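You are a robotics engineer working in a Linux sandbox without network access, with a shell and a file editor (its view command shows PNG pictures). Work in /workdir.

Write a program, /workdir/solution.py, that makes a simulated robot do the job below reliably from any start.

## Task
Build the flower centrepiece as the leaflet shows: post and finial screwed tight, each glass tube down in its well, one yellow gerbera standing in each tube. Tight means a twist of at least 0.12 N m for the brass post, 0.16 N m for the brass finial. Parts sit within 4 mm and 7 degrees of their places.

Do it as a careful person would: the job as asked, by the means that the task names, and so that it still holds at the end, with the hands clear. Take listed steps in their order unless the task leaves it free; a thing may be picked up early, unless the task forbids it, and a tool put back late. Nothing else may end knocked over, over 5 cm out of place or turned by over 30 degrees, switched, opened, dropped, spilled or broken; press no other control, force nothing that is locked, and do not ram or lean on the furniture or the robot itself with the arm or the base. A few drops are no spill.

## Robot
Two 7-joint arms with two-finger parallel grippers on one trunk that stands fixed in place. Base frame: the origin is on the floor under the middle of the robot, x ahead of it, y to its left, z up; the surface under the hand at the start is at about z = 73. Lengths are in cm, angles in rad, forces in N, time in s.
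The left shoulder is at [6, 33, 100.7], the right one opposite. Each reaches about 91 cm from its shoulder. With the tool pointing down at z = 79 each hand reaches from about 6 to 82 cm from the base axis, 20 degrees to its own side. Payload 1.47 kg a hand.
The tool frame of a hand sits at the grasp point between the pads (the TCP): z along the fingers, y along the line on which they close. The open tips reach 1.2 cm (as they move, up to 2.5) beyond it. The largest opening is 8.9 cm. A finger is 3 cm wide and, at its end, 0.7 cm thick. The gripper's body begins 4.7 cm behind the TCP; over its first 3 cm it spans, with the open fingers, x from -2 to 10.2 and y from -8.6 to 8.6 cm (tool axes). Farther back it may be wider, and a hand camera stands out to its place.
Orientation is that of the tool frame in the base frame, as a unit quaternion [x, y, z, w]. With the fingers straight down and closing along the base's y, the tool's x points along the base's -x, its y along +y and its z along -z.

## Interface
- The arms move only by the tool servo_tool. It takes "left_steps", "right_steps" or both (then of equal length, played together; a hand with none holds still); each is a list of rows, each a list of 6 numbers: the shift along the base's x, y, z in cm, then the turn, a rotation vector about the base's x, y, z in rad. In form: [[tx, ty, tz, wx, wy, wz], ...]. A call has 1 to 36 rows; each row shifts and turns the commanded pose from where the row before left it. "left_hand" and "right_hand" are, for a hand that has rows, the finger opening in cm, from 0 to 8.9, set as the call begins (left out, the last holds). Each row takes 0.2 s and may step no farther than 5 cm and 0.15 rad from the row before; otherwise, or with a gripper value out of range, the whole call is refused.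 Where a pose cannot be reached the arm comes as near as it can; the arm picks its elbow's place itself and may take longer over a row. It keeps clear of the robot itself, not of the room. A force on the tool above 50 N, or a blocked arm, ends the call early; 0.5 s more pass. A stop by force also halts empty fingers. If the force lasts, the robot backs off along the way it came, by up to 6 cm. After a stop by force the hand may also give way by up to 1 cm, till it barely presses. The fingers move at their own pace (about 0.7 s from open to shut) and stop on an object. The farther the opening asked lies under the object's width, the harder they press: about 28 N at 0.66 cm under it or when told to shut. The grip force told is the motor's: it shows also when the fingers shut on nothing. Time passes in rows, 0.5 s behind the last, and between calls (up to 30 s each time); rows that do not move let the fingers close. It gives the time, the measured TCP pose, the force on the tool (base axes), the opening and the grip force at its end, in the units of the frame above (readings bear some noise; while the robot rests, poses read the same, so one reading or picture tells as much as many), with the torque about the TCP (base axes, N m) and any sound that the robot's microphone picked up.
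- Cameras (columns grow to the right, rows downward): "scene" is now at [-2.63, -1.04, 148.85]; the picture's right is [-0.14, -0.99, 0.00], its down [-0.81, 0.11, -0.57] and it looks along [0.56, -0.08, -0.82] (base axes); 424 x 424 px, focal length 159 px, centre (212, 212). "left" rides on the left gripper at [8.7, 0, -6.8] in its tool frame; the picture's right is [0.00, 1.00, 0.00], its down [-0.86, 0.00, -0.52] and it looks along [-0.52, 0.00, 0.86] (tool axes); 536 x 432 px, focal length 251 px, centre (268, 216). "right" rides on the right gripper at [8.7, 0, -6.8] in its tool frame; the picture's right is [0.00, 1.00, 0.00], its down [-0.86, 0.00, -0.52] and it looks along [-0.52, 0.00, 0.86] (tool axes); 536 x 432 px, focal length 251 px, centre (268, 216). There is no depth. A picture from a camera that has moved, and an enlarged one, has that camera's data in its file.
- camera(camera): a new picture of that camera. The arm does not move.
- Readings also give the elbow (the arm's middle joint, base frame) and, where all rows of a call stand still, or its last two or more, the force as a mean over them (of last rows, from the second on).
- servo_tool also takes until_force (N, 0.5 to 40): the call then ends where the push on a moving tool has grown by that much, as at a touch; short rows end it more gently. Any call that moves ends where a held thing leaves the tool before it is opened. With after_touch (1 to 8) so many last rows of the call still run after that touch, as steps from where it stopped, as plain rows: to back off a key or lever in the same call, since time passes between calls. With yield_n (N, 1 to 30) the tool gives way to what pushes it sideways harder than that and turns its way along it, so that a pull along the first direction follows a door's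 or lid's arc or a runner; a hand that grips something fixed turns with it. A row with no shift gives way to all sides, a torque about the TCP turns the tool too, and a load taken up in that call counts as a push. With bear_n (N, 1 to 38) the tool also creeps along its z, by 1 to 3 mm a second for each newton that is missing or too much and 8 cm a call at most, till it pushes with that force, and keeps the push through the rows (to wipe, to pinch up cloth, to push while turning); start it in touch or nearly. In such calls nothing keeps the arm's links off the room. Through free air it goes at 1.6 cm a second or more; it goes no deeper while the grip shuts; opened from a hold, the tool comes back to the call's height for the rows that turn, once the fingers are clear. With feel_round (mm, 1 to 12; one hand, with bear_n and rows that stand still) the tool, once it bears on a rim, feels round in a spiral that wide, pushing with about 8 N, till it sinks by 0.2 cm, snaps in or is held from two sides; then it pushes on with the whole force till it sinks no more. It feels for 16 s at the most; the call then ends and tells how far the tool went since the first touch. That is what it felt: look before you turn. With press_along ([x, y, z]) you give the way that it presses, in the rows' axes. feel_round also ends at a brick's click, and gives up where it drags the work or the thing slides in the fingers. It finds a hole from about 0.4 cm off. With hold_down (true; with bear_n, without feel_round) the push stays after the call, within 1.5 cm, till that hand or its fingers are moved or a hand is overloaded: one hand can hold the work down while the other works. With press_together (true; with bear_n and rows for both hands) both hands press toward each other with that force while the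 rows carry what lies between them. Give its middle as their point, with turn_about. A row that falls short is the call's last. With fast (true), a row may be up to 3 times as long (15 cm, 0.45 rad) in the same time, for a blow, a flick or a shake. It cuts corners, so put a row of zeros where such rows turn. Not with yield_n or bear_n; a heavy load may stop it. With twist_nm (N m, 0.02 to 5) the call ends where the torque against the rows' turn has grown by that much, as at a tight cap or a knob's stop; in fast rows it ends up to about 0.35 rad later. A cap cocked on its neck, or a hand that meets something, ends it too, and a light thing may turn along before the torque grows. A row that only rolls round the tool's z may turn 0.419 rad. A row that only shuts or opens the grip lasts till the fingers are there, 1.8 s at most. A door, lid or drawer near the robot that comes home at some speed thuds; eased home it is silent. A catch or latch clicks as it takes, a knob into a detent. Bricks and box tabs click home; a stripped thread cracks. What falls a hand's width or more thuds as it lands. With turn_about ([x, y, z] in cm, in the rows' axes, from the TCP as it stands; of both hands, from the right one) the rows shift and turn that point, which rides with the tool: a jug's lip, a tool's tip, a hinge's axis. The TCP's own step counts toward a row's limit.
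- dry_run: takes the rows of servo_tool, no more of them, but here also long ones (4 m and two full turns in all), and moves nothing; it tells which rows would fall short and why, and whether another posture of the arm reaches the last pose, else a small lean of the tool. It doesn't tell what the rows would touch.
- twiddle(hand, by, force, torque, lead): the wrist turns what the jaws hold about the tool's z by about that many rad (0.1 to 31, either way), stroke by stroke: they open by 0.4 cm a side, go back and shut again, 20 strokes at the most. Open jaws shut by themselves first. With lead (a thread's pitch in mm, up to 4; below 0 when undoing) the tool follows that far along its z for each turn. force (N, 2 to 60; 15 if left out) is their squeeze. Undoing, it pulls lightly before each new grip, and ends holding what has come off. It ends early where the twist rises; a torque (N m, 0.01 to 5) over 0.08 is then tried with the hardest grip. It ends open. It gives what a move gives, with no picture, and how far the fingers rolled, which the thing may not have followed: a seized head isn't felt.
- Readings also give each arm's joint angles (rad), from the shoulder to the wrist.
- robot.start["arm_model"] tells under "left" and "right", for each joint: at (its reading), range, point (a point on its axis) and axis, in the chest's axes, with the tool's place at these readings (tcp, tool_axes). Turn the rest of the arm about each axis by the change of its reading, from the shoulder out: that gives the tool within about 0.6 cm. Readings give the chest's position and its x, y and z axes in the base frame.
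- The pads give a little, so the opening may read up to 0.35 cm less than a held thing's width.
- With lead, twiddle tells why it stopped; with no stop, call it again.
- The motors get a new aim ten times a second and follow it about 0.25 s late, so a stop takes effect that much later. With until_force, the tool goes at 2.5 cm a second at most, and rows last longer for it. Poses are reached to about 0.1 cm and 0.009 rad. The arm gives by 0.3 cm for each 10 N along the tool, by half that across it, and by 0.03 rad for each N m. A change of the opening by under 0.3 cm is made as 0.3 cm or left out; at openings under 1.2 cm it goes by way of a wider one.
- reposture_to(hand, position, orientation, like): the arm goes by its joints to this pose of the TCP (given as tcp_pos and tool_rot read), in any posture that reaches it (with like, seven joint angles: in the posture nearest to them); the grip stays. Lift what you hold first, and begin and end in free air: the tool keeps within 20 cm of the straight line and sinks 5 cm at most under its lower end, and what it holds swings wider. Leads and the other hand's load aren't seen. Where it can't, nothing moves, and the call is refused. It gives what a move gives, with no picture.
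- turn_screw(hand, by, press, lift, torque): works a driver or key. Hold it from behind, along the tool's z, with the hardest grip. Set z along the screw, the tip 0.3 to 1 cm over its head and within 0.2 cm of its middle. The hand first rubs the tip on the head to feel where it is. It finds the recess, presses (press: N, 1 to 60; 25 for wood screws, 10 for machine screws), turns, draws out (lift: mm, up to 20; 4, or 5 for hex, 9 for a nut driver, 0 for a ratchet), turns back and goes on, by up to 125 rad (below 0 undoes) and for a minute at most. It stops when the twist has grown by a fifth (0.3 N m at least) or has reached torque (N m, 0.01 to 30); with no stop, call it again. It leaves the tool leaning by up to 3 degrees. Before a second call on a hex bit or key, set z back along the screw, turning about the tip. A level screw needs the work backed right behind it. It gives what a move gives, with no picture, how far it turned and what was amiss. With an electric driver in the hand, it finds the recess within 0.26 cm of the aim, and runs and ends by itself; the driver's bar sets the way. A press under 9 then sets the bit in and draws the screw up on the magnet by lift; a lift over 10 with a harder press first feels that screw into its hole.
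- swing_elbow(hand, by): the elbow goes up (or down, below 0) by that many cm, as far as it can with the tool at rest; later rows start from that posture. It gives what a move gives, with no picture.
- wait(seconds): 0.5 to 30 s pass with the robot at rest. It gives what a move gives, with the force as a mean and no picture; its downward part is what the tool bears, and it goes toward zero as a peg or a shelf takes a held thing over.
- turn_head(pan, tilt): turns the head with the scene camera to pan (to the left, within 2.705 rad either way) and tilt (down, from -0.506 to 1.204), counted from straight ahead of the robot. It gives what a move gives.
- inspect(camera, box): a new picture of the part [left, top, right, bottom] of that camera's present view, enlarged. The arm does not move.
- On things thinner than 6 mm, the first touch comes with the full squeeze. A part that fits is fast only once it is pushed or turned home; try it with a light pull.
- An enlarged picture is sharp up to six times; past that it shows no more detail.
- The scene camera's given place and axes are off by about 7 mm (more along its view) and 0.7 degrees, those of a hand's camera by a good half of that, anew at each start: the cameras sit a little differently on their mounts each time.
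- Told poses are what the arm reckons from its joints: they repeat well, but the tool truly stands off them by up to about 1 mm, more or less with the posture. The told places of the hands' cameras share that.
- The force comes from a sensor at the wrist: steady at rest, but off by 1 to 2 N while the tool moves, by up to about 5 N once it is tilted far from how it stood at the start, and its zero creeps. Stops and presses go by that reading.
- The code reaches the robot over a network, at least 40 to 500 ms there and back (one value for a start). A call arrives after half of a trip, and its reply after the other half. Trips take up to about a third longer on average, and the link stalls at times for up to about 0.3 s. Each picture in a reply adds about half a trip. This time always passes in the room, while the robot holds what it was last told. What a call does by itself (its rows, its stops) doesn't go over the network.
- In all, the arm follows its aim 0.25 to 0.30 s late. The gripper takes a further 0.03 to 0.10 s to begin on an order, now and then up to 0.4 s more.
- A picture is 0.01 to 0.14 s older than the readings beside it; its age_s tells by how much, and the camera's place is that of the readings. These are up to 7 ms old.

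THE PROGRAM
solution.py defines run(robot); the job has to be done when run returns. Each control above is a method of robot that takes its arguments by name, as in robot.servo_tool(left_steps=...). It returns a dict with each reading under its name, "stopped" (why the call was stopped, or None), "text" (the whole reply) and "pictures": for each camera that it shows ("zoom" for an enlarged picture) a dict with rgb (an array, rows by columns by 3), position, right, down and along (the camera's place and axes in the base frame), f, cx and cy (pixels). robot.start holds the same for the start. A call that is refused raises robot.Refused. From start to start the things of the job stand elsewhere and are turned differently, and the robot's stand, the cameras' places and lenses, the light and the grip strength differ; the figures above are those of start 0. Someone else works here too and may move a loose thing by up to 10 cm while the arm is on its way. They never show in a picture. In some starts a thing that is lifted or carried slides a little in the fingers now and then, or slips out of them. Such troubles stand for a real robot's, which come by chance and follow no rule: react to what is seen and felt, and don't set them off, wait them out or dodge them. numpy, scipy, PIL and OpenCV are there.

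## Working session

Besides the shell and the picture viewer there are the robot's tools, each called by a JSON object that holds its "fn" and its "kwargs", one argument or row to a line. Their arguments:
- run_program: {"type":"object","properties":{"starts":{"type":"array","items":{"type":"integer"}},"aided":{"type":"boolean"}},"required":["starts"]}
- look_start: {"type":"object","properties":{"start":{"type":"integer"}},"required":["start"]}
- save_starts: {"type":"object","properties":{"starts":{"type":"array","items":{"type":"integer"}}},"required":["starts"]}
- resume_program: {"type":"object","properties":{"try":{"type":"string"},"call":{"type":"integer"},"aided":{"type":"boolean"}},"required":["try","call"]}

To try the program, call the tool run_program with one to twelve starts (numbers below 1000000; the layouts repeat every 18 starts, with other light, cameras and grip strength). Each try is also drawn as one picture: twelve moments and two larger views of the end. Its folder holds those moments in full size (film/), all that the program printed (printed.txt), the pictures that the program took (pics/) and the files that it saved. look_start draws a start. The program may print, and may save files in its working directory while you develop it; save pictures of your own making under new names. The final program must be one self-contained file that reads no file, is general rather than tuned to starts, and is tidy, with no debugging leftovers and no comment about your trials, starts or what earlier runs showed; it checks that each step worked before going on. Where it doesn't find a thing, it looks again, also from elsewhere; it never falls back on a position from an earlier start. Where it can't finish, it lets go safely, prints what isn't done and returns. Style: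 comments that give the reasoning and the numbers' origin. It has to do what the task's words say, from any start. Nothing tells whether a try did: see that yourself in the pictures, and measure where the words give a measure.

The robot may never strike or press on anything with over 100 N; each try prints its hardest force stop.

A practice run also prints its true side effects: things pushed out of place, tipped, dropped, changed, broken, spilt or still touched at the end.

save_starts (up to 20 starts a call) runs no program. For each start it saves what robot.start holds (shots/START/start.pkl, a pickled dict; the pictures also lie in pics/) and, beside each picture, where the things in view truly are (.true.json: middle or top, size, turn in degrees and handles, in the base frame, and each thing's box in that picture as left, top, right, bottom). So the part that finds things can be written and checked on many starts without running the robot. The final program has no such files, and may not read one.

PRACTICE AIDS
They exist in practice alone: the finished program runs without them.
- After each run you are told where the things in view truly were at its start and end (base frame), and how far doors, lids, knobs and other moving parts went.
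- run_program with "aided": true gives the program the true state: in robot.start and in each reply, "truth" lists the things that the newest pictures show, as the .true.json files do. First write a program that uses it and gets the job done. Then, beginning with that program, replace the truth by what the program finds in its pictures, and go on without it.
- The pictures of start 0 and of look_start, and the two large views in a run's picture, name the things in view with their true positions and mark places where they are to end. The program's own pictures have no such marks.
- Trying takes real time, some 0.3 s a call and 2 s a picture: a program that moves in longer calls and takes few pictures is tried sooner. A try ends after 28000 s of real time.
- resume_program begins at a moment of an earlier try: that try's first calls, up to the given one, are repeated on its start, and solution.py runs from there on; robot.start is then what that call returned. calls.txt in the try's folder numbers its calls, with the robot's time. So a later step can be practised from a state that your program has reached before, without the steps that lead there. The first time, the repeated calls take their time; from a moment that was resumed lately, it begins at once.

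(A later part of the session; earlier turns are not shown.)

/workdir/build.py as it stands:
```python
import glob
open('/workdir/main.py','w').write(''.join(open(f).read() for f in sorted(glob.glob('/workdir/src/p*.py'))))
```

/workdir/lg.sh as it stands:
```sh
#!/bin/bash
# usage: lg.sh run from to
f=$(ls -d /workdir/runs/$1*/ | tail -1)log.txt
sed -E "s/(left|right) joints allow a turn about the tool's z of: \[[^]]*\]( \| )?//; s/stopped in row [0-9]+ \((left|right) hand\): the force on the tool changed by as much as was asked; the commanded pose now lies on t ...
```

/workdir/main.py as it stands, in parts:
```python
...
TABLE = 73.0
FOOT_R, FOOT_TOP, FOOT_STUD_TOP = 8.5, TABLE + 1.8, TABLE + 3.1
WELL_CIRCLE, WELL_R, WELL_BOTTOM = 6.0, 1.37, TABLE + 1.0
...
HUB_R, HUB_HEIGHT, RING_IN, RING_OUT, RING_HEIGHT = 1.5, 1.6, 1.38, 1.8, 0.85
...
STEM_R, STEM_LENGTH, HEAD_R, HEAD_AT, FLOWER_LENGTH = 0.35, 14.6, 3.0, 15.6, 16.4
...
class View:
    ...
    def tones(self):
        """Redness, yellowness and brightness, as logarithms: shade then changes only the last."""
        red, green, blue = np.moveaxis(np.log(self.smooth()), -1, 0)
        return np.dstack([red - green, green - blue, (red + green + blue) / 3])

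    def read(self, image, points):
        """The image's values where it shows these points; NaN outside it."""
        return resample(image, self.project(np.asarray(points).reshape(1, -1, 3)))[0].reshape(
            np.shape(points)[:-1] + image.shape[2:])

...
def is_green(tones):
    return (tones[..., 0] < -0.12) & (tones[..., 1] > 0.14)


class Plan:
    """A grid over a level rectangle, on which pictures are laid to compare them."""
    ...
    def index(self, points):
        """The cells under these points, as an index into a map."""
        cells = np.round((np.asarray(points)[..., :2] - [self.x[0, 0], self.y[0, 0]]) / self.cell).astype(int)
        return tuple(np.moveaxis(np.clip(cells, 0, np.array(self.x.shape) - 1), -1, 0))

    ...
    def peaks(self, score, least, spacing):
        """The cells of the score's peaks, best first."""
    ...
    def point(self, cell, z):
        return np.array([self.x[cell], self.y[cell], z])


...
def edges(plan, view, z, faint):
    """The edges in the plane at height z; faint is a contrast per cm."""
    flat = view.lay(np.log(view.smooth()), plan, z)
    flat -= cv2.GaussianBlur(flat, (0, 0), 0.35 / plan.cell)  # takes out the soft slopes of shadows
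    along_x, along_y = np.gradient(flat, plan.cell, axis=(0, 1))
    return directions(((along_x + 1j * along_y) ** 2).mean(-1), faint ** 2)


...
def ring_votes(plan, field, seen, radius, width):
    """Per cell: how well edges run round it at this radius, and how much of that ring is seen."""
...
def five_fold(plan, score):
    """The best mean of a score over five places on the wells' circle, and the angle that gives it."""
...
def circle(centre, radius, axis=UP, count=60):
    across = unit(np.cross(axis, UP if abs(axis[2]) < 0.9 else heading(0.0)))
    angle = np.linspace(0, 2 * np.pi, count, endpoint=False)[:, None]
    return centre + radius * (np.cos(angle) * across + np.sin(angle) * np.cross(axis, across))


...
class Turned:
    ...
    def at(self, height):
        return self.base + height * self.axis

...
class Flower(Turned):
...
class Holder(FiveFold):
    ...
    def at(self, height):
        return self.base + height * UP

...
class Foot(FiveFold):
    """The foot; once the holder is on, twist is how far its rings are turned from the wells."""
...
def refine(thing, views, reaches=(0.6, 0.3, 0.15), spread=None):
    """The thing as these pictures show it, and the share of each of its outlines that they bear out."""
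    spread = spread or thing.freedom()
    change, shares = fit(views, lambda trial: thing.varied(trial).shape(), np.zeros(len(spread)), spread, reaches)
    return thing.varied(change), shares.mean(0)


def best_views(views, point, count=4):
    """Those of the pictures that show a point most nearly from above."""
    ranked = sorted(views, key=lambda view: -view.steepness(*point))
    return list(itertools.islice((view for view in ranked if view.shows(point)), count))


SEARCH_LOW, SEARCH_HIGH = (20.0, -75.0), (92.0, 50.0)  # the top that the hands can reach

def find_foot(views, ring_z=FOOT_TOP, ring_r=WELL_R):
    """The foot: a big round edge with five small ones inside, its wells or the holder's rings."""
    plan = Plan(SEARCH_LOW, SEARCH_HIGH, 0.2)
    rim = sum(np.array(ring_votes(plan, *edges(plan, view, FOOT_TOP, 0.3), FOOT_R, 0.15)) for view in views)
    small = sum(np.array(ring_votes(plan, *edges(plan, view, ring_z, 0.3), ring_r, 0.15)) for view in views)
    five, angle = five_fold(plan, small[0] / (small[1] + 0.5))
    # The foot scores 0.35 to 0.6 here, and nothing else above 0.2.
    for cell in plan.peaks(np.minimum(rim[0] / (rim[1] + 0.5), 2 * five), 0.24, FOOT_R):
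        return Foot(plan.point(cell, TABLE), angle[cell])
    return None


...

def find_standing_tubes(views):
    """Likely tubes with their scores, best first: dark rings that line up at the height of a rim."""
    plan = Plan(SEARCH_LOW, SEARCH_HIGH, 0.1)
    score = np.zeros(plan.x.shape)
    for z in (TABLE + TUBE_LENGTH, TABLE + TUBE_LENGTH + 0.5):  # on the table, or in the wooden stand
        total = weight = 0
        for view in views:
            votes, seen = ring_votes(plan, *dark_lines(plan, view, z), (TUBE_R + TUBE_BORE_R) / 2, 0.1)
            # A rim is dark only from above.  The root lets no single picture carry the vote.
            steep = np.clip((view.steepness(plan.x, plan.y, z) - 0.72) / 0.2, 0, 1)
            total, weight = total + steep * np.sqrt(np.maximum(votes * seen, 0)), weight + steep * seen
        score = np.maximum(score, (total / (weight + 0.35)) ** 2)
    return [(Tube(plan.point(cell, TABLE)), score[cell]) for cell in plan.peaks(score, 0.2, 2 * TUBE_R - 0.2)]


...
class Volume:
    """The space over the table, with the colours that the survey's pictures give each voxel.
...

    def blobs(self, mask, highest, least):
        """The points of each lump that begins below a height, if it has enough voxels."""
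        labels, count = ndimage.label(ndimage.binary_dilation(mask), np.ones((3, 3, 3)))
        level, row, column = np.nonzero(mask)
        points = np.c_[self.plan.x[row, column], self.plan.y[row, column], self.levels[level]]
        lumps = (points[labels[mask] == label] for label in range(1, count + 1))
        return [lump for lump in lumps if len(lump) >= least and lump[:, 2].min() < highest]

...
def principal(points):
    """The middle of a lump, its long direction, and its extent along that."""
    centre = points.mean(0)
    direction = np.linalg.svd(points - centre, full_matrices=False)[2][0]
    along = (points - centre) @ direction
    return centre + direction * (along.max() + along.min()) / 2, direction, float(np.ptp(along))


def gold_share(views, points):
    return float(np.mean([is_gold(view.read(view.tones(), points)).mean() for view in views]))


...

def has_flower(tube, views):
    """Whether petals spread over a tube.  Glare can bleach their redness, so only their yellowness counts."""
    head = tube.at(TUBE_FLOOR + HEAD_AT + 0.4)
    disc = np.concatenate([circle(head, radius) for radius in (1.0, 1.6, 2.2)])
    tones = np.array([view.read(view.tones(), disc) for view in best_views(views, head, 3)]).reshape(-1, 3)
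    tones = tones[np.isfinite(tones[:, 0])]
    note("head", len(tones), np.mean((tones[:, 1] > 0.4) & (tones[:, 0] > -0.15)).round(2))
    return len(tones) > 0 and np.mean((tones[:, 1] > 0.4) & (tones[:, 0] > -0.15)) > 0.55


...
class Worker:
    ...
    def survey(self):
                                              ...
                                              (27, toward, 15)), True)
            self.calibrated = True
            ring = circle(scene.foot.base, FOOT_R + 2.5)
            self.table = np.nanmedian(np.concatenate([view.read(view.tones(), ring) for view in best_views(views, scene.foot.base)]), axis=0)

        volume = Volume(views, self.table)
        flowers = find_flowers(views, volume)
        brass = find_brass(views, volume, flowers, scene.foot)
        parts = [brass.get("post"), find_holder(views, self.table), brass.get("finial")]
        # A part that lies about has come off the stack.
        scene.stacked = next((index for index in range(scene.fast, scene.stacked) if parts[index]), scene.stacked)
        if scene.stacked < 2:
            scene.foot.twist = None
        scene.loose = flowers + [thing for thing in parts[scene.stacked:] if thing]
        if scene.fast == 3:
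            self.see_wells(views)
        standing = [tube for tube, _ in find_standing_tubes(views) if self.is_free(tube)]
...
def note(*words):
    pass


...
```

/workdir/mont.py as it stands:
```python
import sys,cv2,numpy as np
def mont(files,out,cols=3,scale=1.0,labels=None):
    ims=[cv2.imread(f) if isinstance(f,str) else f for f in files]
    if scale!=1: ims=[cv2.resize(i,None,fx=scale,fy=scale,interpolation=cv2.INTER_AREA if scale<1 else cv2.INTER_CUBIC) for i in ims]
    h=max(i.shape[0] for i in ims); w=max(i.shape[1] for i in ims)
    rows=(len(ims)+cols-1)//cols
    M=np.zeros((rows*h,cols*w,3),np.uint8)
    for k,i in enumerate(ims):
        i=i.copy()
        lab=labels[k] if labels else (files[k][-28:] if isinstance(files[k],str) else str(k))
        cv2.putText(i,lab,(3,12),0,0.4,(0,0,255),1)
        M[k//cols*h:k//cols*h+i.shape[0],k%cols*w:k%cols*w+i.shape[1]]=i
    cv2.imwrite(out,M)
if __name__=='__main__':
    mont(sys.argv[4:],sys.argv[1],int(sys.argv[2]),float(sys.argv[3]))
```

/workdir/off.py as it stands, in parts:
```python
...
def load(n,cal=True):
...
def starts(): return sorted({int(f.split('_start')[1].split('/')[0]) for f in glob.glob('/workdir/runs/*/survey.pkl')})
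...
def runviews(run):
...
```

View /workdir/view/a.png

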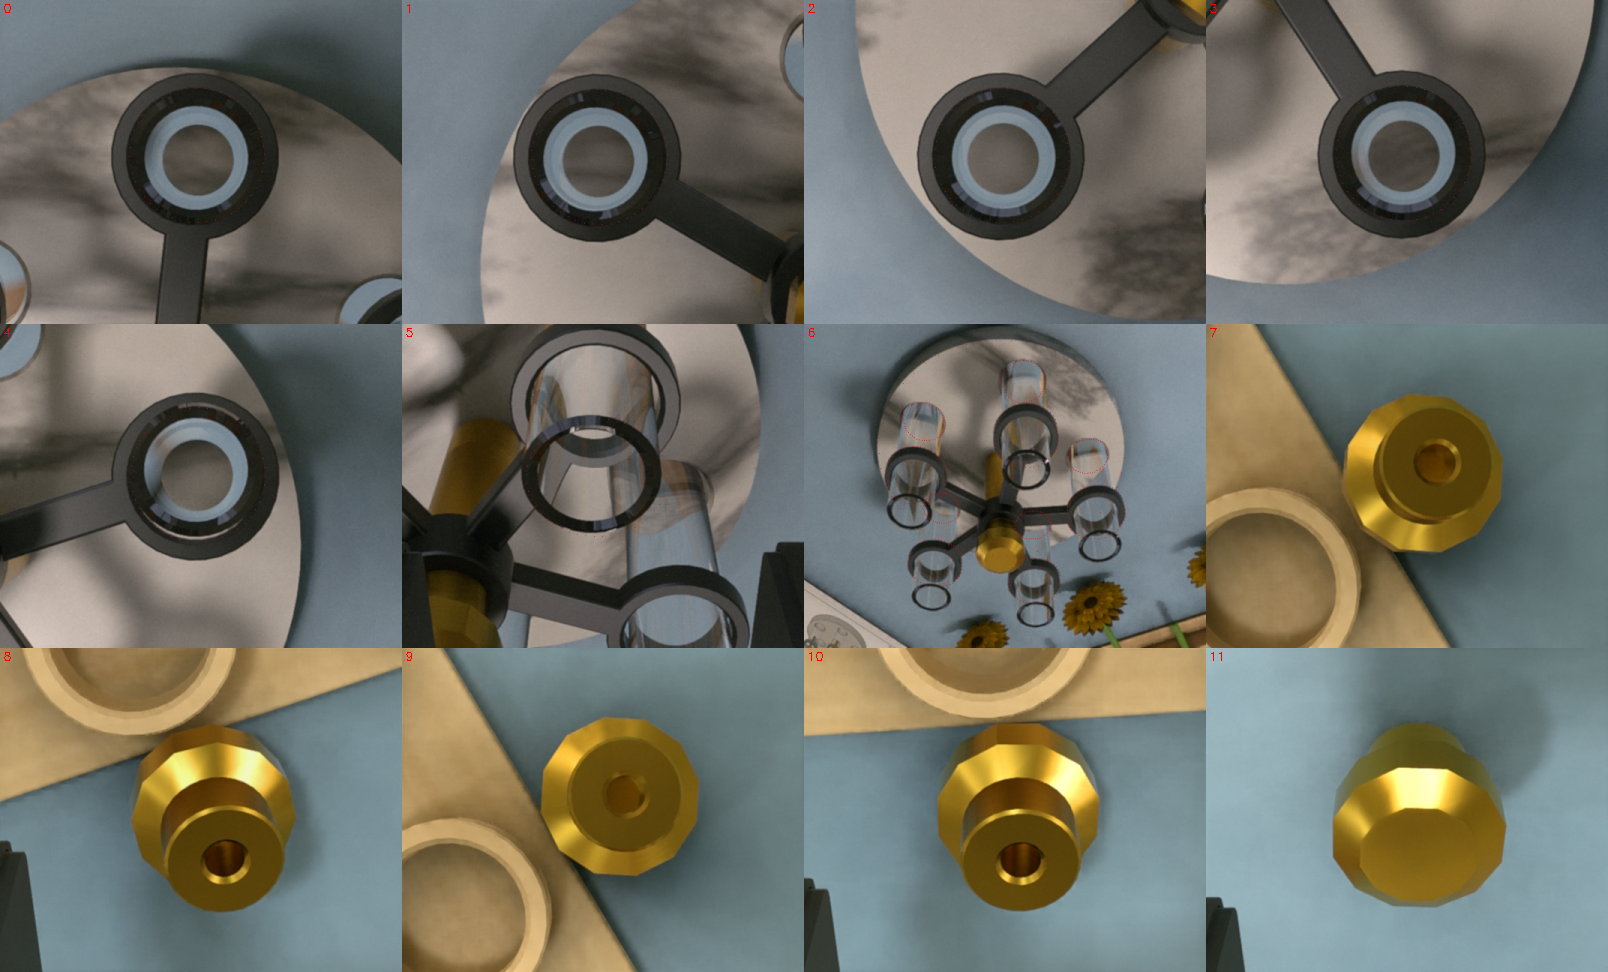

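```bash
cd /workdir && W=200 ./lg.sh 024_start28 0 330 | grep -E "calibrate|survey|confirm|PRINT|see holder" | cut -c1-260; W=200 ./lg.sh 024_start24 200 370 | cut -c1-260; cat > t10.py <<'E'
from off import *
get,D=runviews('024_start28')
V=[get(i) for i in range(18)]
print([v.arm.side for v in V], D['table'], D['cal'])
ims=[]
for v in V[9:18]:
    t=v.tones(); m=is_green(t)
    im=v.rgb[:,:,::-1].copy(); ims.append(im)
    im=im.copy(); im[m]=(255,0,255); ims.append(im)
mont(ims[4:16],'view/a.png',4,0.75)
E
python3 t10.py
```

```text
#81 t123 v23 calibrate right 11 [-0.    0.08 -0.    0.31 -0.   -0.09  0.34  1.06  0.    0.01 -0.  ] [0.48 0.66 0.95 0.88 0.88 0.9  0.74 0.8  0.92 0.83 0.82] 
#95 t152 v27 calibrate left 6 [-0.01 -0.   -0.   -0.16  0.    0.01 -0.25 -0.01  0.    0.   -0.01] [0.95 0.78 0.87 0.84 0.79 0.82] 
#98 t166 v28 confirm [ 60.82 -25.22  72.97] True [1.] 
#101 t170 v29 confirm [ 64.97 -19.35  73.02] True [1.] 
#104 t174 v30 confirm [ 45.6  -39.01  72.98] True [1.] 
#107 t179 v31 confirm [ 32.43 -53.19  72.98] True [0.96] 
#110 t184 v32 confirm [ 54.19 -33.27  73.51] True [0.52] 
#110 t184 v32 survey [('post', ([ 38. , -43.9,  74.1]), False_), ('holder', ([ 56. , -56.4,  72.9]), True), ('finial', ([ 32.5, -46.4,  74.4]), True_), ('tube', ([ 60.8, -25.2,  78. ]), True_), ('tube
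#237 t479 v42 see holder [ 56.03 -56.33  73.07] [0. 0. 1.] 67.84039488202288 [0.9  0.9  0.9  0.83 0.83] TRUE [56.1, -56.9, 73.8] yaw -76.0 tilt 0 z [73.0, 74.6]
#242 t487 v43 see holder [ 56.04 -56.34  73.02] [0. 0. 1.] 67.77633480282682 [0.88 0.71 0.81 0.92 0.92] TRUE [56.1, -56.9, 73.8] yaw -76.0 tilt 0 z [73.0, 74.6]
#248 t497 v43 PRINT Setback: the holder slipped out of the fingers. 
#313 t597 v62 confirm [ 45.57 -38.99  72.98] True [1.] 
#316 t602 v63 confirm [ 64.98 -19.36  73.  ] True [1.] 
#319 t606 v64 confirm [ 60.84 -25.19  73.01] True [1.] 
#322 t611 v65 confirm [ 32.45 -53.21  72.99] True [0.96] 
#325 t616 v66 confirm [ 54.   -33.67  73.46] True [0.48] 
#329 t626 v67 confirm [ 36.09 -29.86  74.3 ] False [0.83] 
#329 t626 v67 survey [('holder', ([ 56. , -56.1,  72.9]), True), ('finial', ([ 32.5, -46.3,  74.4]), True_), ('tube', ([ 45.6, -39. ,  78. ]), True_), ('tube', ([ 65. , -19.4,  78. ]), True_), ('tube'
#202 t441 v38 wrench [0.11 0.15 0.17 0.17 0.13 0.12 0.06 0.13 0.19 0.18 0.22 0.18 0.18 0.13 0.09 0.11 0.1  0.16] [-0.3 -0.1  0. ] 
#204 t444 v38 STEP holder on the post 
#209 t451 v39 see holder [ 65.2  -36.74  73.04] [0. 0. 1.] 21.597983508663713 [0.88 0.88 0.92 0.92 0.94] TRUE [64.6, -36.6, 73.8] yaw 166.0 tilt 0 z [73.0, 74.6]
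#209 t451 v39 grip holder [1.05 2.45 0.   0.   0.   5.  ] 
#214 t458 v40 see holder [ 65.2  -36.74  73.06] [0. 0. 1.] 21.639237153048718 [0.08 0.   0.   0.   0.15] TRUE [73.6, -35.4, 73.8] yaw 175.0 tilt 0 z [73.0, 74.6]
#214 t458 v40 PRINT Setback: the holder is not where it was. 
#279 t569 v59 confirm [ 50.97 -34.32  72.92] True [0.98] 
#282 t574 v60 confirm [ 37.04 -16.28  72.93] True [0.88] 
#285 t579 v61 confirm [ 33.79 -39.07  72.93] True [0.94] 
#288 t586 v62 confirm [34.1  -0.78 72.92] True [0.9] 
#291 t592 v63 confirm [ 31.76 -28.76  72.92] True [0.9] 
#291 t592 v63 survey [('flower', ([35.4, 15.9, 75.8]), False_), ('flower', ([40.1, 22.7, 75.9]), False_), ('flower', ([46.3, 17.2, 75.8]), False_), ('flower', ([51. , 24. , 75.9]), False_), ('flower',
#291 t592 v63 STEP holder on the post 
#291 t592 v63 PRINT Setback: no loose holder is to be seen. 
#356 t706 v82 confirm [ 50.96 -34.32  72.93] True [0.98] 
#359 t710 v83 confirm [ 37.05 -16.29  72.91] True [0.9] 
#362 t716 v84 confirm [ 33.76 -39.07  72.91] True [0.9] 
#365 t720 v85 confirm [ 31.76 -28.77  72.93] True [0.9] 
#368 t726 v86 confirm [34.09 -0.78 72.92] True [0.88] 
#368 t726 v86 survey [('flower', ([35.4, 15.9, 75.9]), False_), ('flower', ([51. , 24.1, 75.9]), False_), ('flower', ([40.1, 22.8, 75.9]), False_), ('flower', ([46.3, 17.2, 75.8]), False_), ('flower',
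#368 t726 v86 STEP holder on the post 
['right', 'right', 'right', 'right', 'right', 'right', 'right', 'right', 'right', 'left', 'left', 'left', 'left', 'left', 'left', 'left', 'left', 'left'] [-0.085 -0.102  5.362] {'left': (array([ 0.011, -0.248, -0.014,  0.004,  0.   , -0.005]), array([1.036, 1.013, 0.951], dtype=float32)), 'right': (array([-0.091,  0.338,  1.058,  0.002,  0.005, -0.002]), array([1.052, 1.024, 0.924], dtype=float32))}
```

View /workdir/view/a.png

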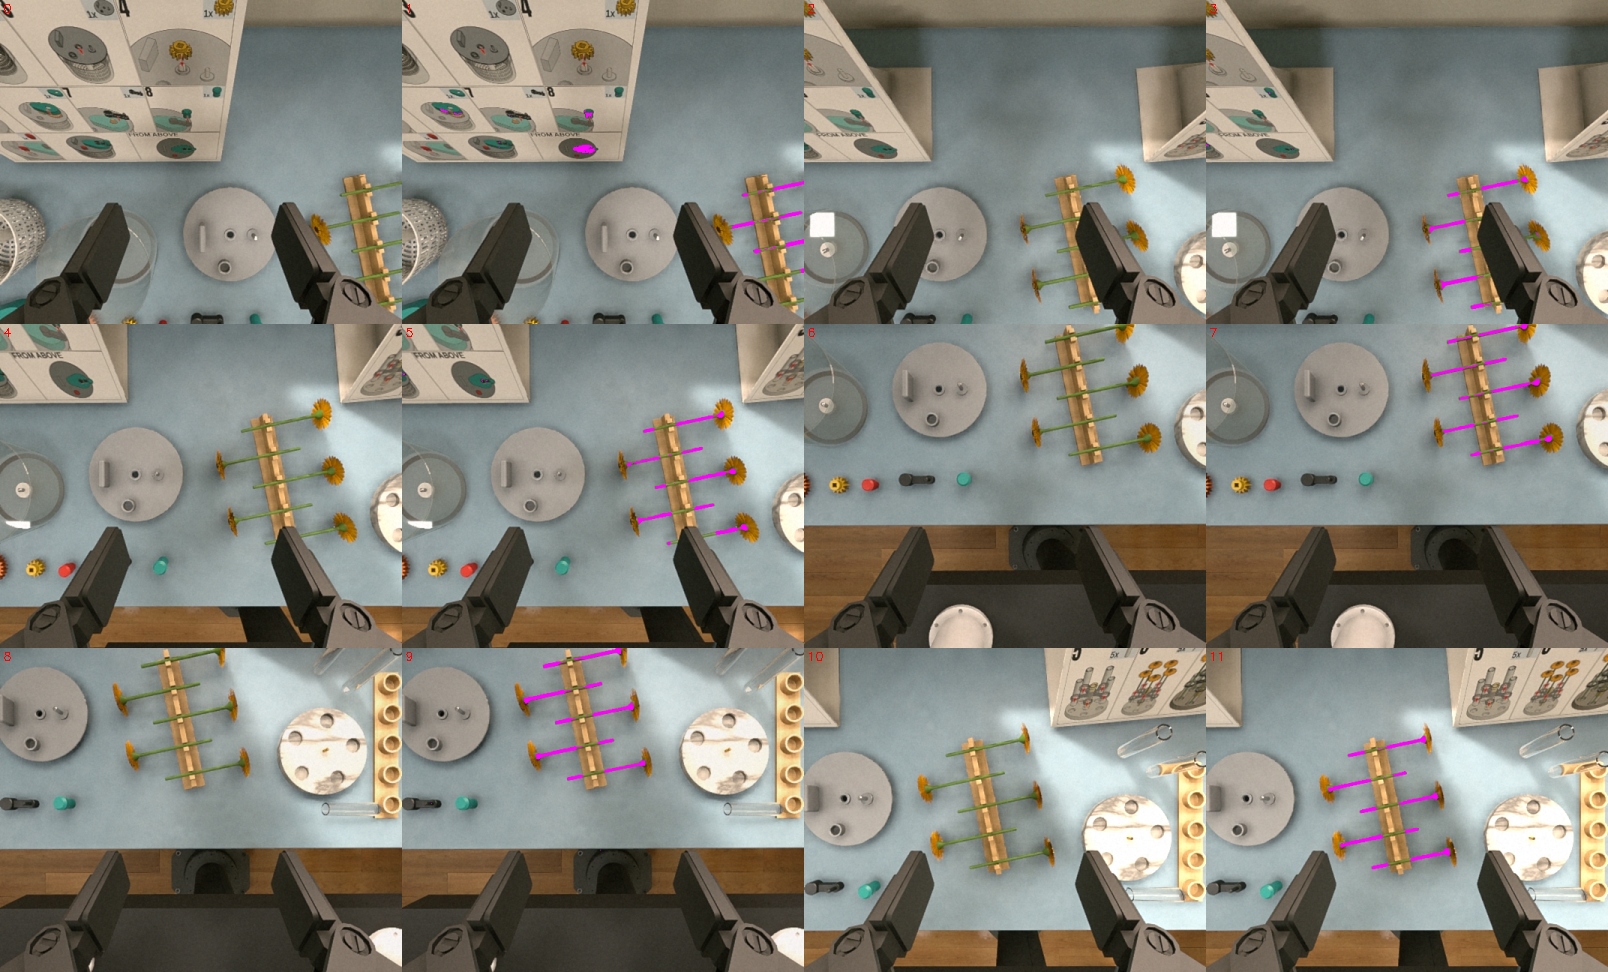

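```bash
cd /workdir && cat > t10.py <<'E'
from off import *
get,D=runviews('024_start28')
V=[get(i) for i in range(18)]
vol=Volume(V,D['table'])
for lump in vol.blobs(vol.green & (vol.levels < TABLE + 7)[:, None, None], TABLE + 5, 10):
    c,d,l=principal(lump); print(len(lump),c,d,l)
    if 8<l<19:
        near=best_views(V,c); both=[Flower(c-w*l/2,w) for w in (d,-d)]
        petals=[gold_share(near, np.linspace(one.at(HEAD_AT - 0.8), one.at(HEAD_AT + 1.2), 8)) for one in both]
        f,sh=refine(both[int(np.argmax(petals))], near, spread=[1.0, 1.0, 0.5, 0.2, 0.1]); print(petals,sh)
p=np.array([50.,10,75.9])
ims=[]
for v in V[3:9]:
    t=v.tones(); m=is_green(t)
    im=v.rgb[:,:,::-1].copy(); im[m]=(255,0,255); ims.append(im)
mont(ims,'view/a.png',3,0.75)
E
python3 t10.py
```

```text
160 [44.17   1.501 75.843] [ 0.204 -0.979  0.02 ] 7.956732471978722
165 [47.274 13.687 75.78 ] [-0.212  0.976  0.047] 7.766143329359299
175 [54.94   3.736 75.882] [ 0.195 -0.98   0.038] 8.246242195525827
[0.0, 0.0] [0.529 0.688]
42 [42.481  9.79  75.797] [-0.228  0.972 -0.048] 3.997800131581502
61 [49.104  4.757 75.91 ] [ 0.218 -0.972 -0.093] 3.730795070301046
44 [53.235 12.021 75.852] [ 0.204 -0.977  0.055] 3.724471563232936
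144 [58.123 15.488 75.845] [ 0.219 -0.975 -0.032] 8.931564176727203
[0.0, 0.0] [0.899 0.271]
68 [59.857  7.075 75.896] [ 0.223 -0.975 -0.004] 4.00246013981279
51 [64.017 14.26  75.841] [ 0.199 -0.98   0.022] 4.000151005091496
184 [65.747  5.847 75.926] [ 0.197 -0.98   0.035] 8.937707207841163
[0.0, 0.0] [0.537 0.77 ]
```

View /workdir/view/a.png

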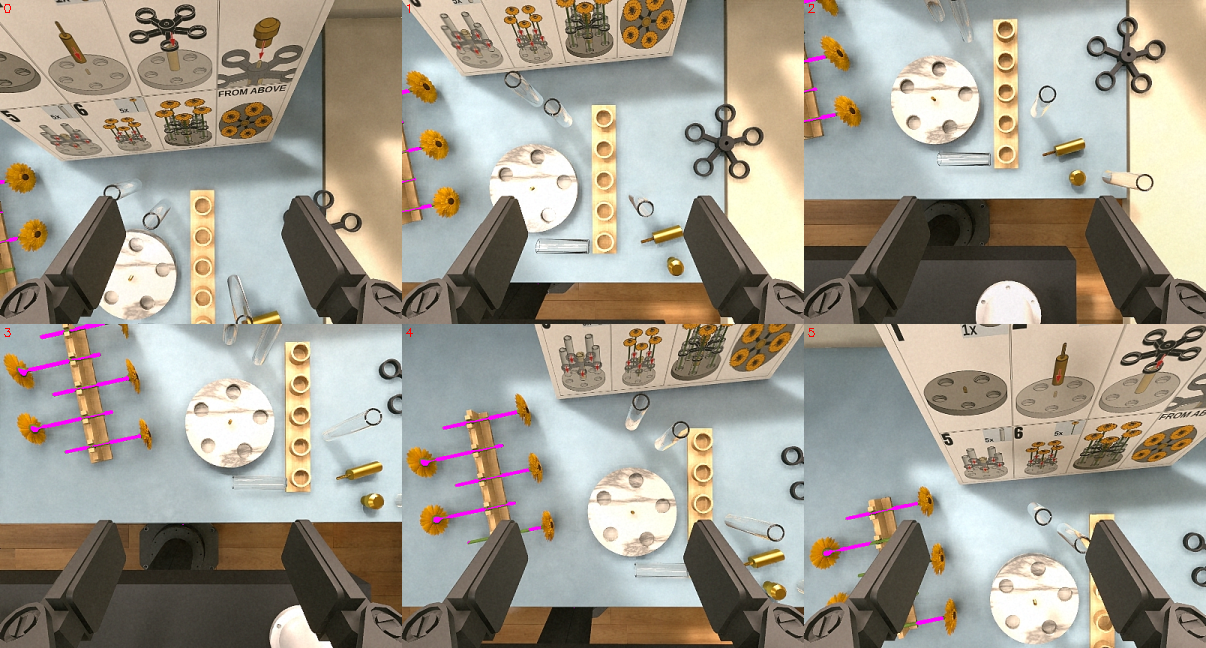

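```bash
cd /workdir && W=200 ./lg.sh 024_start28 540 645 | grep -E "see tube|grip|set down|STEP" | cut -c1-200; cat > t10.py <<'E'
from off import *
ims=[];lab=[]
for run,idx in (('024_start19',(70,95)),('024_start28',(66,97,98,99,100,129,133,134,135)),('024_start25',(101,)),('024_start24',(43,44,48,49))):
    get,D=runviews(run)
    for i in idx: ims.append(get(i).rgb[:,:,::-1]); lab.append(run[-2:]+' %d'%i)
mont(ims,'view/a.png',4,0.75,lab)
E
python3 t10.py
```

```text
#543 t1126 v90 see tube [ 45.58 -38.99  73.  ] [-0.  0.  1.]  [0.94] TRUE [45.5, -39.0, 78.0] yaw -131.0 tilt 0 z [73.0, 83.0]
#550 t1137 v90 gripped 2.57 [-0.01  0.06 -0.01] [0.2 0.4 0.2] 
#564 t1161 v92 STEP tube 4 
#567 t1166 v93 see tube [ 32.44 -53.21  72.97] [ 0. -0.  1.]  [0.96] TRUE [32.4, -53.2, 78.0] yaw 170.0 tilt 0 z [73.0, 83.0]
#567 t1166 v93 grip tube [7.6  2.45 0.   0.   0.   4.6 ] 
#571 t1172 v94 see tube [ 32.44 -53.19  72.99] [0. 0. 1.]  [0.85] TRUE [32.4, -53.2, 78.0] yaw 170.0 tilt 0 z [73.0, 83.0]
#578 t1183 v94 gripped 2.57 [0.05 0.03 0.02] [ 0.3  0.4 -0.2] 
#592 t1209 v96 STEP tube 5 
#596 t1215 v97 see tube [ 36.13 -29.77  74.3 ] [0. 1. 0.]  [0.75] TRUE [36.1, -24.8, 74.3] yaw 179.0 tilt 90 z [72.5, 76.1]
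#602 t1226 v98 see tube [ 36.14 -29.84  74.3 ] [0. 1. 0.]  [0.77] TRUE [36.1, -24.8, 74.3] yaw 179.0 tilt 90 z [72.5, 76.1]
#602 t1226 v98 grip tube [  4.3    1.79 180.   -15.     0.     4.6 ] 
#607 t1235 v99 see tube [ 36.11 -29.7   74.29] [0.01 1.   0.  ]  [0.9] TRUE [36.1, -24.8, 74.3] yaw 179.0 tilt 90 z [72.5, 76.1]
#612 t1243 v99 gripped 2.57 [-0.02  0.02 -0.  ] [0.6 0.4 0.2] 
#616 t1256 v99 set down TOUCH [0.16 0.12 0.  ] [ 0.4  0.5 -0.1] est [32.75 -7.38 74.3 ] TRUE [32.7, -7.3, 74.3] yaw 24.0 tilt 90 z [72.4, 76.1]
#623 t1266 v100 see tube [30.38 -2.93 74.3 ] [ 0.4  -0.92 -0.  ]  [0.69] TRUE [32.3, -7.5, 74.3] yaw 24.0 tilt 90 z [72.5, 76.1]
#623 t1266 v100 grip tube [  6.5    1.79   0.   -15.     0.     4.6 ] 
#628 t1275 v101 see tube [30.38 -2.95 74.29] [ 0.4  -0.92  0.  ]  [0.75] TRUE [32.3, -7.5, 74.3] yaw 24.0 tilt 90 z [72.5, 76.1]
#633 t1283 v101 gripped 2.61 [-0.02  0.    0.  ] [0.3 0.1 0.2] 
#637 t1294 v101 set down TOUCH [ 0.05 -0.11  0.05] [-0.5  0.   0.1] est [32.65 -7.6  78.05] TRUE [32.7, -7.6, 78.0] yaw 61.0 tilt 0 z [73.0, 83.0]
#643 t1302 v102 see tube [32.68 -7.61 73.  ] [ 0. -0.  1.]  [0.92] TRUE [32.6, -7.6, 78.0] yaw 61.0 tilt 0 z [73.0, 83.0]
#643 t1302 v102 grip tube [7.6  2.45 0.   0.   0.   4.6 ] 
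```

View /workdir/view/a.png

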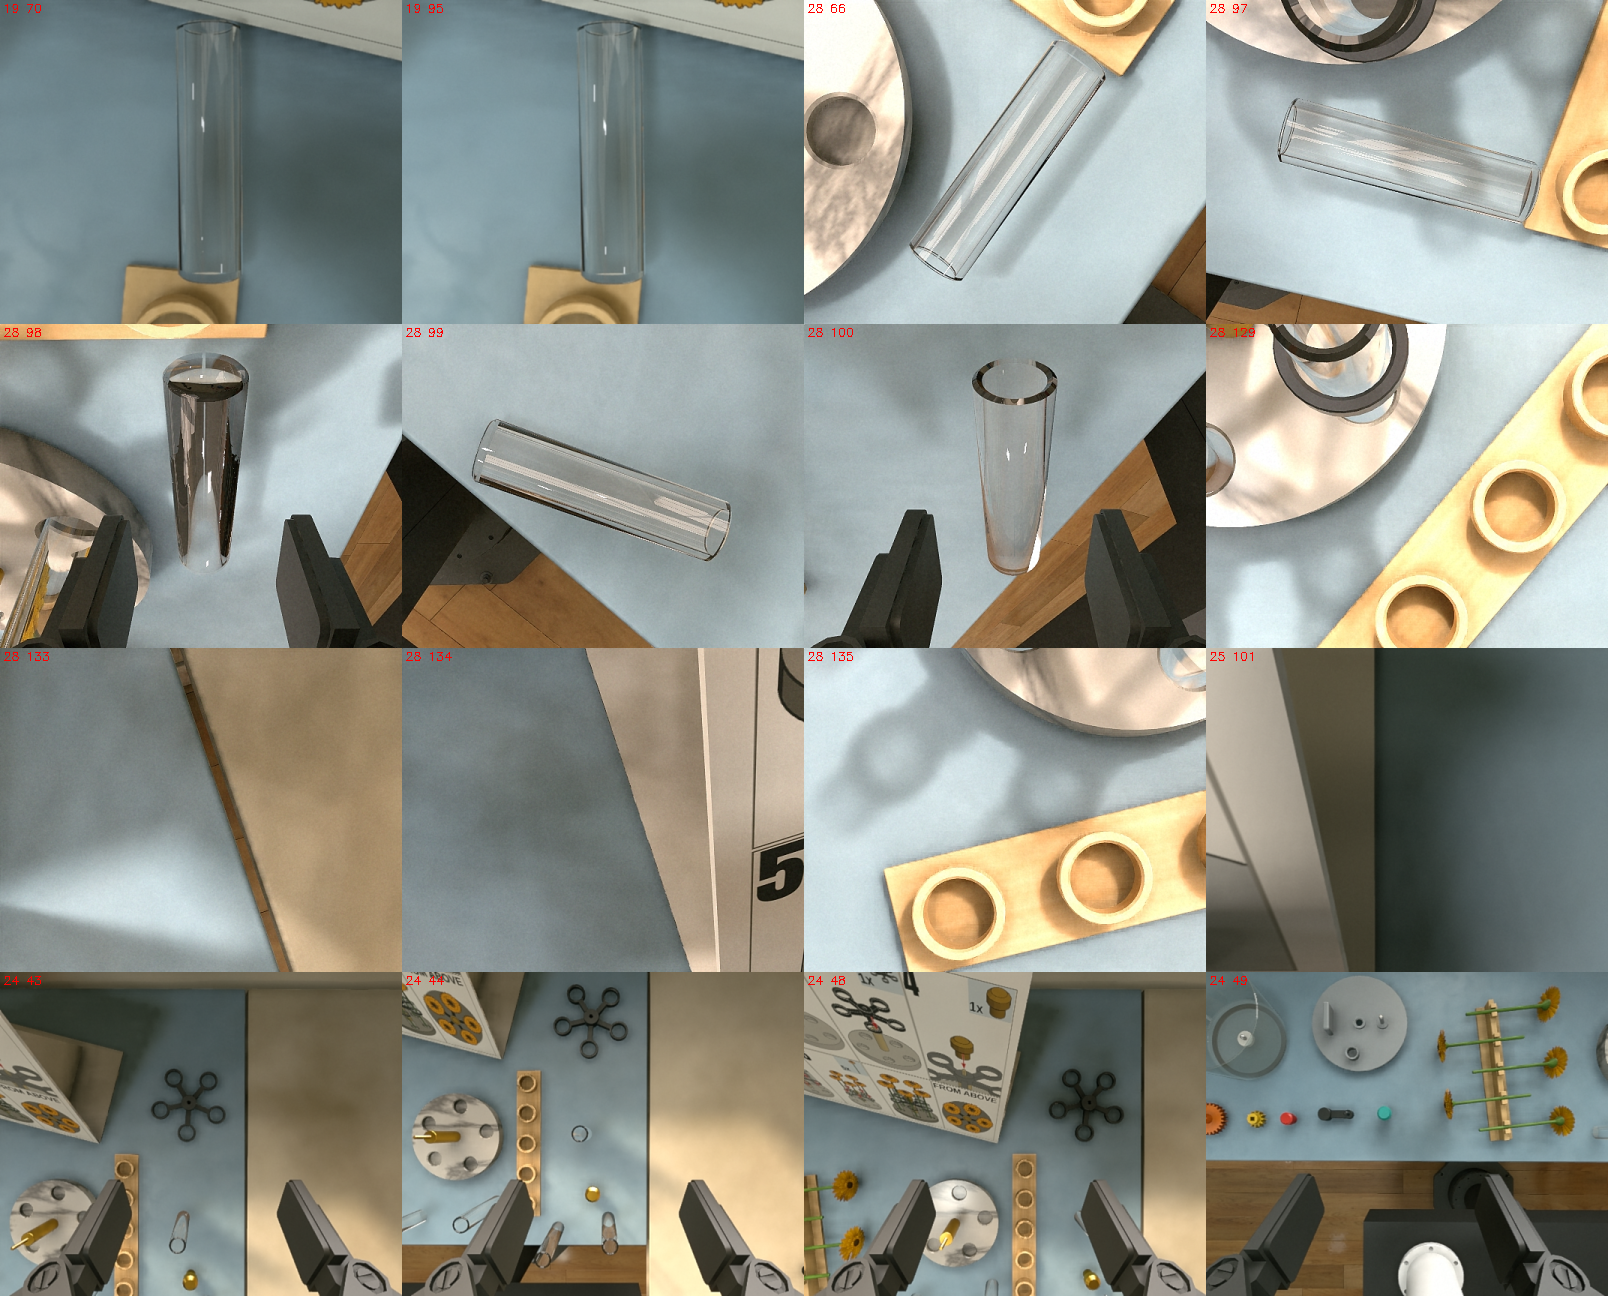

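```bash
cd /workdir && python3 - <<'E'
import re
p='src/p5_find.py'; s=open(p).read()
a=s.index('def find_foot'); b=s.index('def find_standing_tubes')
s=s[:a]+'''def round_edges(plan, views, z, radius):
    """Per cell: how well the pictures show an edge running round it at this height and radius."""
    votes, seen = sum(np.array(ring_votes(plan, *edges(plan, view, z, 0.3), radius, 0.15)) for view in views)
    return votes / (seen + 0.5)


def find_foot(views, ring_z=FOOT_TOP, ring_r=WELL_R):
    """The foot: a big round edge with five small ones inside, its wells or the holder's rings."""
    plan = Plan(SEARCH_LOW, SEARCH_HIGH, 0.2)
    five, angle = five_fold(plan, round_edges(plan, views, ring_z, ring_r))
    # The foot scores 0.35 to 0.6 here, and nothing else above 0.2.
    for cell in plan.peaks(np.minimum(round_edges(plan, views, FOOT_TOP, FOOT_R), 2 * five), 0.24, FOOT_R):
        return Foot(plan.point(cell, TABLE), angle[cell])
    return None


def find_holder(views):
    """The loose holder: five dark rings on the table."""
    plan = Plan(SEARCH_LOW, SEARCH_HIGH, 0.2)
    five, angle = five_fold(plan, round_edges(plan, views, TABLE + RING_HEIGHT / 2, RING_OUT))
    for cell in plan.peaks(five, 0.15, WELL_CIRCLE)[:4]:
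        holder = Holder(plan.point(cell, TABLE), angle[cell])
        holder, shares = refine(holder, best_views(views, holder.base))
        note("holder", five[cell].round(2), holder.base.round(1), shares.round(2))
        if np.median(shares) > 0.5:
            return holder
    return None


'''+s[b:]
a=s.index('def gold_share'); b=s.index('def has_flower')
s=s[:a]+'''def along_line(points, origin, direction, width):
    """Those of the points that lie near a line and within a flower's length of its origin, and how far along."""
    along = (points - origin) @ direction
    near = (np.linalg.norm(points - origin - along[:, None] * direction, axis=1) < width) & (np.abs(along) < HEAD_AT)
    return points[near], along[near]


def find_flowers(views, volume):
    """The lying flowers: straight green lumps that point at a gold one, the head."""
    flowers, green, gold = [], volume.points(volume.green), volume.points(volume.gold)
    for lump in sorted(volume.blobs(volume.green, TABLE + 5, 30), key=len, reverse=True):
        centre, direction, length = principal(lump)
        if length < 3.0 or any(len(along_line(lump, one.middle, one.axis, 0.7)[0]) > len(lump) / 2 for one in flowers):
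            continue
        # Where a stem crosses its rest, the wood dims its green and cuts the lump in two.
        centre, direction, length = principal(along_line(green, centre, direction, 0.9)[0])
        petals = along_line(gold, centre, direction, 2.0)[1]
        petals = petals[(np.abs(petals) > length / 2 - 2.0) & (np.abs(petals) < HEAD_AT + 2.0 - length / 2)]
        if length < 6.0 or len(petals) < 20:
            continue
        axis = direction * np.sign(np.median(petals))
        guess = Flower(centre + direction * np.median(petals) - HEAD_AT * axis, axis)
        flower, shares = refine(guess, best_views(views, centre), (1.0, 0.6, 0.3, 0.15), [1.0, 1.0, 0.5, 0.2, 0.1])
        note("flower", len(petals), round(length, 1), ((flower.base - guess.base) @ axis).round(2), shares.round(2))
        if shares[0] > 0.4:
            flowers.append(flower)
    return flowers


'''+s[b:]
s=s.replace('''        labels, count = ndimage.label(ndimage.binary_dilation(mask), np.ones((3, 3, 3)))
        level, row, column = np.nonzero(mask)
        points = np.c_[self.plan.x[row, column], self.plan.y[row, column], self.levels[level]]
        lumps =''','''        labels, count = ndimage.label(ndimage.binary_dilation(mask), np.ones((3, 3, 3)))
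        points = self.points(mask)
        lumps =''')
s=s.replace('''    def blobs(self, mask''','''    def points(self, mask):
        level, row, column = np.nonzero(mask)
        return np.c_[self.plan.x[row, column], self.plan.y[row, column], self.levels[level]]

    def blobs(self, mask''')
open(p,'w').write(s)
p='src/p7_worker.py'; s=open(p).read()
s=s.replace('find_holder(views, self.table)','find_holder(views)')
open(p,'w').write(s)
E
cat >> off.py <<'E'
def surveys(run):
    """The view index ranges of the surveys of a run: 18 unzoomed pictures in a row."""
    get,D=runviews(run); f=[v['focal'] for v in D['views']]; f0=min(f[:9]); out=[]; i=0
    while i<len(f):
        j=i
        while j<len(f) and f[j]<1.12*f0 and abs(D['views'][j]['pose'][4]-31.1)<0.5 and abs(D['views'][j]['pose'][3]%360)<1 and D['views'][j]['pose'][2]>99 and (j-i)<18: j+=1
        if j-i>=14: out.append((i,j)); i=j
        else: i+=1
    return get,D,out
E
cat > t10.py <<'E'
from off import *
import main
def nt(*w): notes.append(w)
main.note=nt
import multiprocessing as mp
def one(a):
    global notes; notes=[]
    if isinstance(a,int):
        V,T,A=load(a); F=find_foot(V); table=np.nanmedian(np.concatenate([v.read(v.tones(), circle(F.base,FOOT_R+2.5)) for v in best_views(V,F.base)]),axis=0)
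    else:
        get,D=runviews(a[0]); V=[get(i) for i in range(*a[1])]; table=D['table']
    vol=Volume(V,table); fl=find_flowers(V,vol); h=find_holder(V)
    return '%s fl %d %s | %s'%(a,len(fl),' '.join('%d/%.0f/%.1f/%.1f,%.1f'%(n[1],n[2],n[3],*n[4]) for n in notes if n[0]=='flower'),' '.join('%.2f:%.2f'%(n[1],np.median(n[3])) for n in notes if n[0]=='holder'))
jobs=[n for n in starts() if os.path.exists(f'cal/{n}.pkl')]
for r in ('024_start19','024_start24','024_start25','024_start28','024_start29'):
    jobs+=[(r,x) for x in surveys(r)[2]]
with mp.Pool(2) as p:
    for r in p.imap(one,jobs): print(r,flush=True)
E
OMP_NUM_THREADS=1 python3 t10.py
```

```text
18 fl 5 106/11/1.8/0.9,0.7 163/15/0.1/0.9,0.6 108/15/0.1/0.9,0.8 159/15/0.1/0.9,0.6 210/15/0.0/0.9,0.7 | 0.54:0.88
19 fl 5 109/15/0.0/0.9,0.9 118/15/0.0/0.9,0.9 207/15/-0.0/0.9,0.8 193/15/-0.0/0.9,0.6 212/15/-0.0/1.0,0.7 | 0.52:0.85
20 fl 5 233/15/0.0/0.9,0.8 239/15/-0.0/0.9,0.9 268/15/-0.1/0.9,0.6 302/15/-0.1/0.9,0.8 338/15/-0.0/0.9,0.8 | 0.55:0.82
21 fl 5 113/15/0.0/0.9,0.9 51/15/-0.0/1.0,0.6 149/15/-0.0/0.9,0.8 208/15/0.0/0.9,0.9 351/14/0.0/0.9,0.9 | 0.56:0.90
22 fl 5 49/15/-0.1/1.0,0.6 115/15/0.0/0.9,0.8 77/15/-0.1/0.9,0.8 146/15/-0.0/0.9,0.8 169/15/-0.0/1.0,0.6 | 0.50:0.91
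23 fl 5 134/16/0.1/0.9,0.8 126/15/0.1/0.9,0.8 276/15/-0.1/0.9,0.8 262/15/-0.1/0.9,0.8 233/15/-0.0/0.9,0.6 | 0.57:0.80
24 fl 5 213/12/0.7/0.7,0.5 290/15/0.0/1.0,0.6 192/16/0.0/0.9,0.9 243/15/0.0/0.9,0.6 268/14/0.1/0.9,0.8 | 0.54:0.90
25 fl 5 258/15/0.1/0.7,0.6 147/15/0.1/0.9,0.8 133/15/0.2/0.9,0.8 243/15/0.0/0.8,0.7 204/15/0.0/0.8,0.6 | 0.50:0.89
26 fl 5 306/15/0.1/0.9,0.8 187/15/-0.0/0.9,0.8 203/15/0.1/0.9,0.8 370/14/0.1/0.9,0.8 294/15/0.0/0.9,0.9 | 0.57:0.94
27 fl 5 169/15/-0.1/1.0,0.7 138/15/-0.1/1.0,0.8 143/16/0.0/0.9,0.6 226/15/-0.1/0.9,0.8 337/14/0.0/0.9,0.8 | 0.55:0.94
28 fl 5 254/15/0.0/0.9,0.8 295/15/0.1/0.9,0.8 250/15/0.1/0.9,0.6 279/14/0.1/0.9,0.8 231/14/0.1/0.9,0.8 | 0.60:0.93
29 fl 5 242/15/-0.0/0.9,0.8 108/15/0.0/0.9,0.6 267/14/-0.0/0.9,0.9 150/15/0.0/0.9,0.9 168/14/0.0/1.0,0.8 | 0.53:0.69
30 fl 5 258/14/0.1/0.9,0.9 270/15/0.1/0.9,0.8 323/15/0.1/0.9,0.8 315/15/0.1/0.9,0.8 250/15/0.1/1.0,0.8 | 0.56:0.91
31 fl 5 72/14/0.1/0.9,0.8 189/15/-0.0/1.0,0.6 216/15/-0.0/0.9,0.8 214/15/0.0/0.9,0.9 298/14/-0.1/0.9,0.9 | 0.53:0.93
32 fl 5 184/15/0.1/0.9,0.9 191/15/0.1/0.9,0.8 307/15/-0.0/0.9,0.9 294/15/-0.1/1.0,0.6 283/15/-0.0/1.0,0.6 | 0.57:0.93
33 fl 5 358/15/0.0/0.9,0.8 330/15/0.1/0.9,0.9 254/15/0.0/0.9,0.8 277/15/0.1/0.9,0.7 303/15/-0.0/0.9,0.8 | 0.54:0.93
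34 fl 5 138/15/-0.1/0.6,0.4 242/15/0.2/0.6,0.4 106/15/0.3/0.6,0.5 254/14/-0.2/0.7,0.4 173/14/-0.2/0.7,0.5 | 0.58:0.95
35 fl 5 76/14/0.2/0.8,0.7 139/15/-0.0/0.9,0.9 127/15/0.1/0.9,0.7 218/15/0.0/0.9,0.7 304/15/-0.1/0.9,0.8 | 0.54:0.82
37 fl 5 200/15/-0.1/0.9,0.6 299/15/0.0/0.9,0.8 142/15/0.1/1.0,0.9 177/15/0.1/0.9,0.9 230/15/-0.0/1.0,0.6 | 0.55:0.84
('024_start19', (0, 18)) fl 5 178/15/0.1/0.9,0.8 286/15/-0.0/0.9,0.8 156/15/0.1/0.9,0.8 207/15/-0.0/0.9,0.6 202/15/-0.0/1.0,0.6 | 0.52:0.87
('024_start19', (48, 66)) fl 5 319/15/0.1/0.9,0.8 201/15/0.1/0.9,0.7 186/15/0.1/0.9,0.8 252/15/0.0/1.0,0.8 280/15/0.0/0.9,0.8 | 0.16:0.30
('024_start19', (73, 91)) fl 5 239/15/-0.0/0.9,0.9 127/15/-0.0/0.9,0.8 139/15/0.0/1.0,0.8 188/15/0.1/0.9,0.9 231/15/0.0/0.9,0.7 | 0.17:0.31
('024_start24', (0, 18)) fl 5 227/15/-0.0/0.9,0.6 168/15/0.1/0.9,0.8 189/15/0.1/0.9,0.8 262/15/-0.0/0.9,0.6 284/14/0.0/0.9,0.8 | 0.54:0.92
('024_start24', (40, 58)) fl 5 296/14/0.1/0.9,0.8 201/15/0.0/0.9,0.8 204/15/0.0/0.9,0.8 243/14/0.1/0.9,0.8 283/14/0.1/1.0,0.9 | 0.52:0.94
('024_start24', (63, 81)) fl 5 147/15/-0.0/0.9,0.7 161/15/0.0/0.9,0.7 165/15/0.0/0.9,0.8 216/15/-0.1/0.9,0.9 217/15/0.0/0.9,0.6 | 0.53:0.92
('024_start25', (0, 18)) fl 5 263/15/0.1/0.6,0.5 241/15/0.1/0.8,0.6 221/15/0.0/0.9,0.8 210/15/0.1/0.8,0.7 229/14/0.2/0.7,0.6 | 0.50:0.90
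('024_start25', (75, 93)) fl 5 278/14/0.1/0.8,0.7 195/15/-0.0/0.9,0.8 194/14/0.1/0.9,0.8 228/15/0.1/0.9,0.8 245/14/0.1/0.8,0.7 | 0.15:0.09
('024_start25', (107, 125)) fl 5 258/15/0.0/0.7,0.6 167/15/-0.0/0.8,0.5 152/15/0.0/0.8,0.7 153/14/0.1/0.9,0.8 243/8/0.2/0.8,0.7 | 
('024_start28', (0, 18)) fl 5 311/15/0.1/0.9,0.8 309/14/0.1/0.9,0.8 254/15/0.0/0.9,0.8 273/14/0.1/0.9,0.8 247/15/0.1/1.0,0.7 | 0.60:0.92
('024_start28', (43, 61)) fl 5 306/15/0.1/0.9,0.8 250/15/0.1/0.9,0.6 219/15/0.1/1.0,0.9 214/15/0.0/0.9,0.8 187/15/0.0/1.0,0.8 | 0.60:0.92
('024_start28', (106, 124)) fl 5 327/15/0.1/0.9,0.8 266/15/0.1/0.9,0.6 280/15/0.1/0.9,0.8 292/15/0.1/0.9,0.8 316/15/0.0/0.9,0.8 | 0.17:0.17
('024_start28', (138, 156)) fl 5 312/15/0.1/0.9,0.8 260/15/0.1/0.9,0.9 306/14/0.1/0.9,0.9 265/14/0.1/0.9,0.9 237/15/0.1/1.0,0.6 | 0.15:0.24
('024_start29', (0, 18)) fl 0  | 0.21:0.35 0.21:0.29
('024_start29', (34, 52)) fl 0  | 
('024_start29', (115, 133)) fl 0  | 
('024_start29', (142, 160)) fl 0  | 
('024_start29', (165, 183)) fl 0  | 
```

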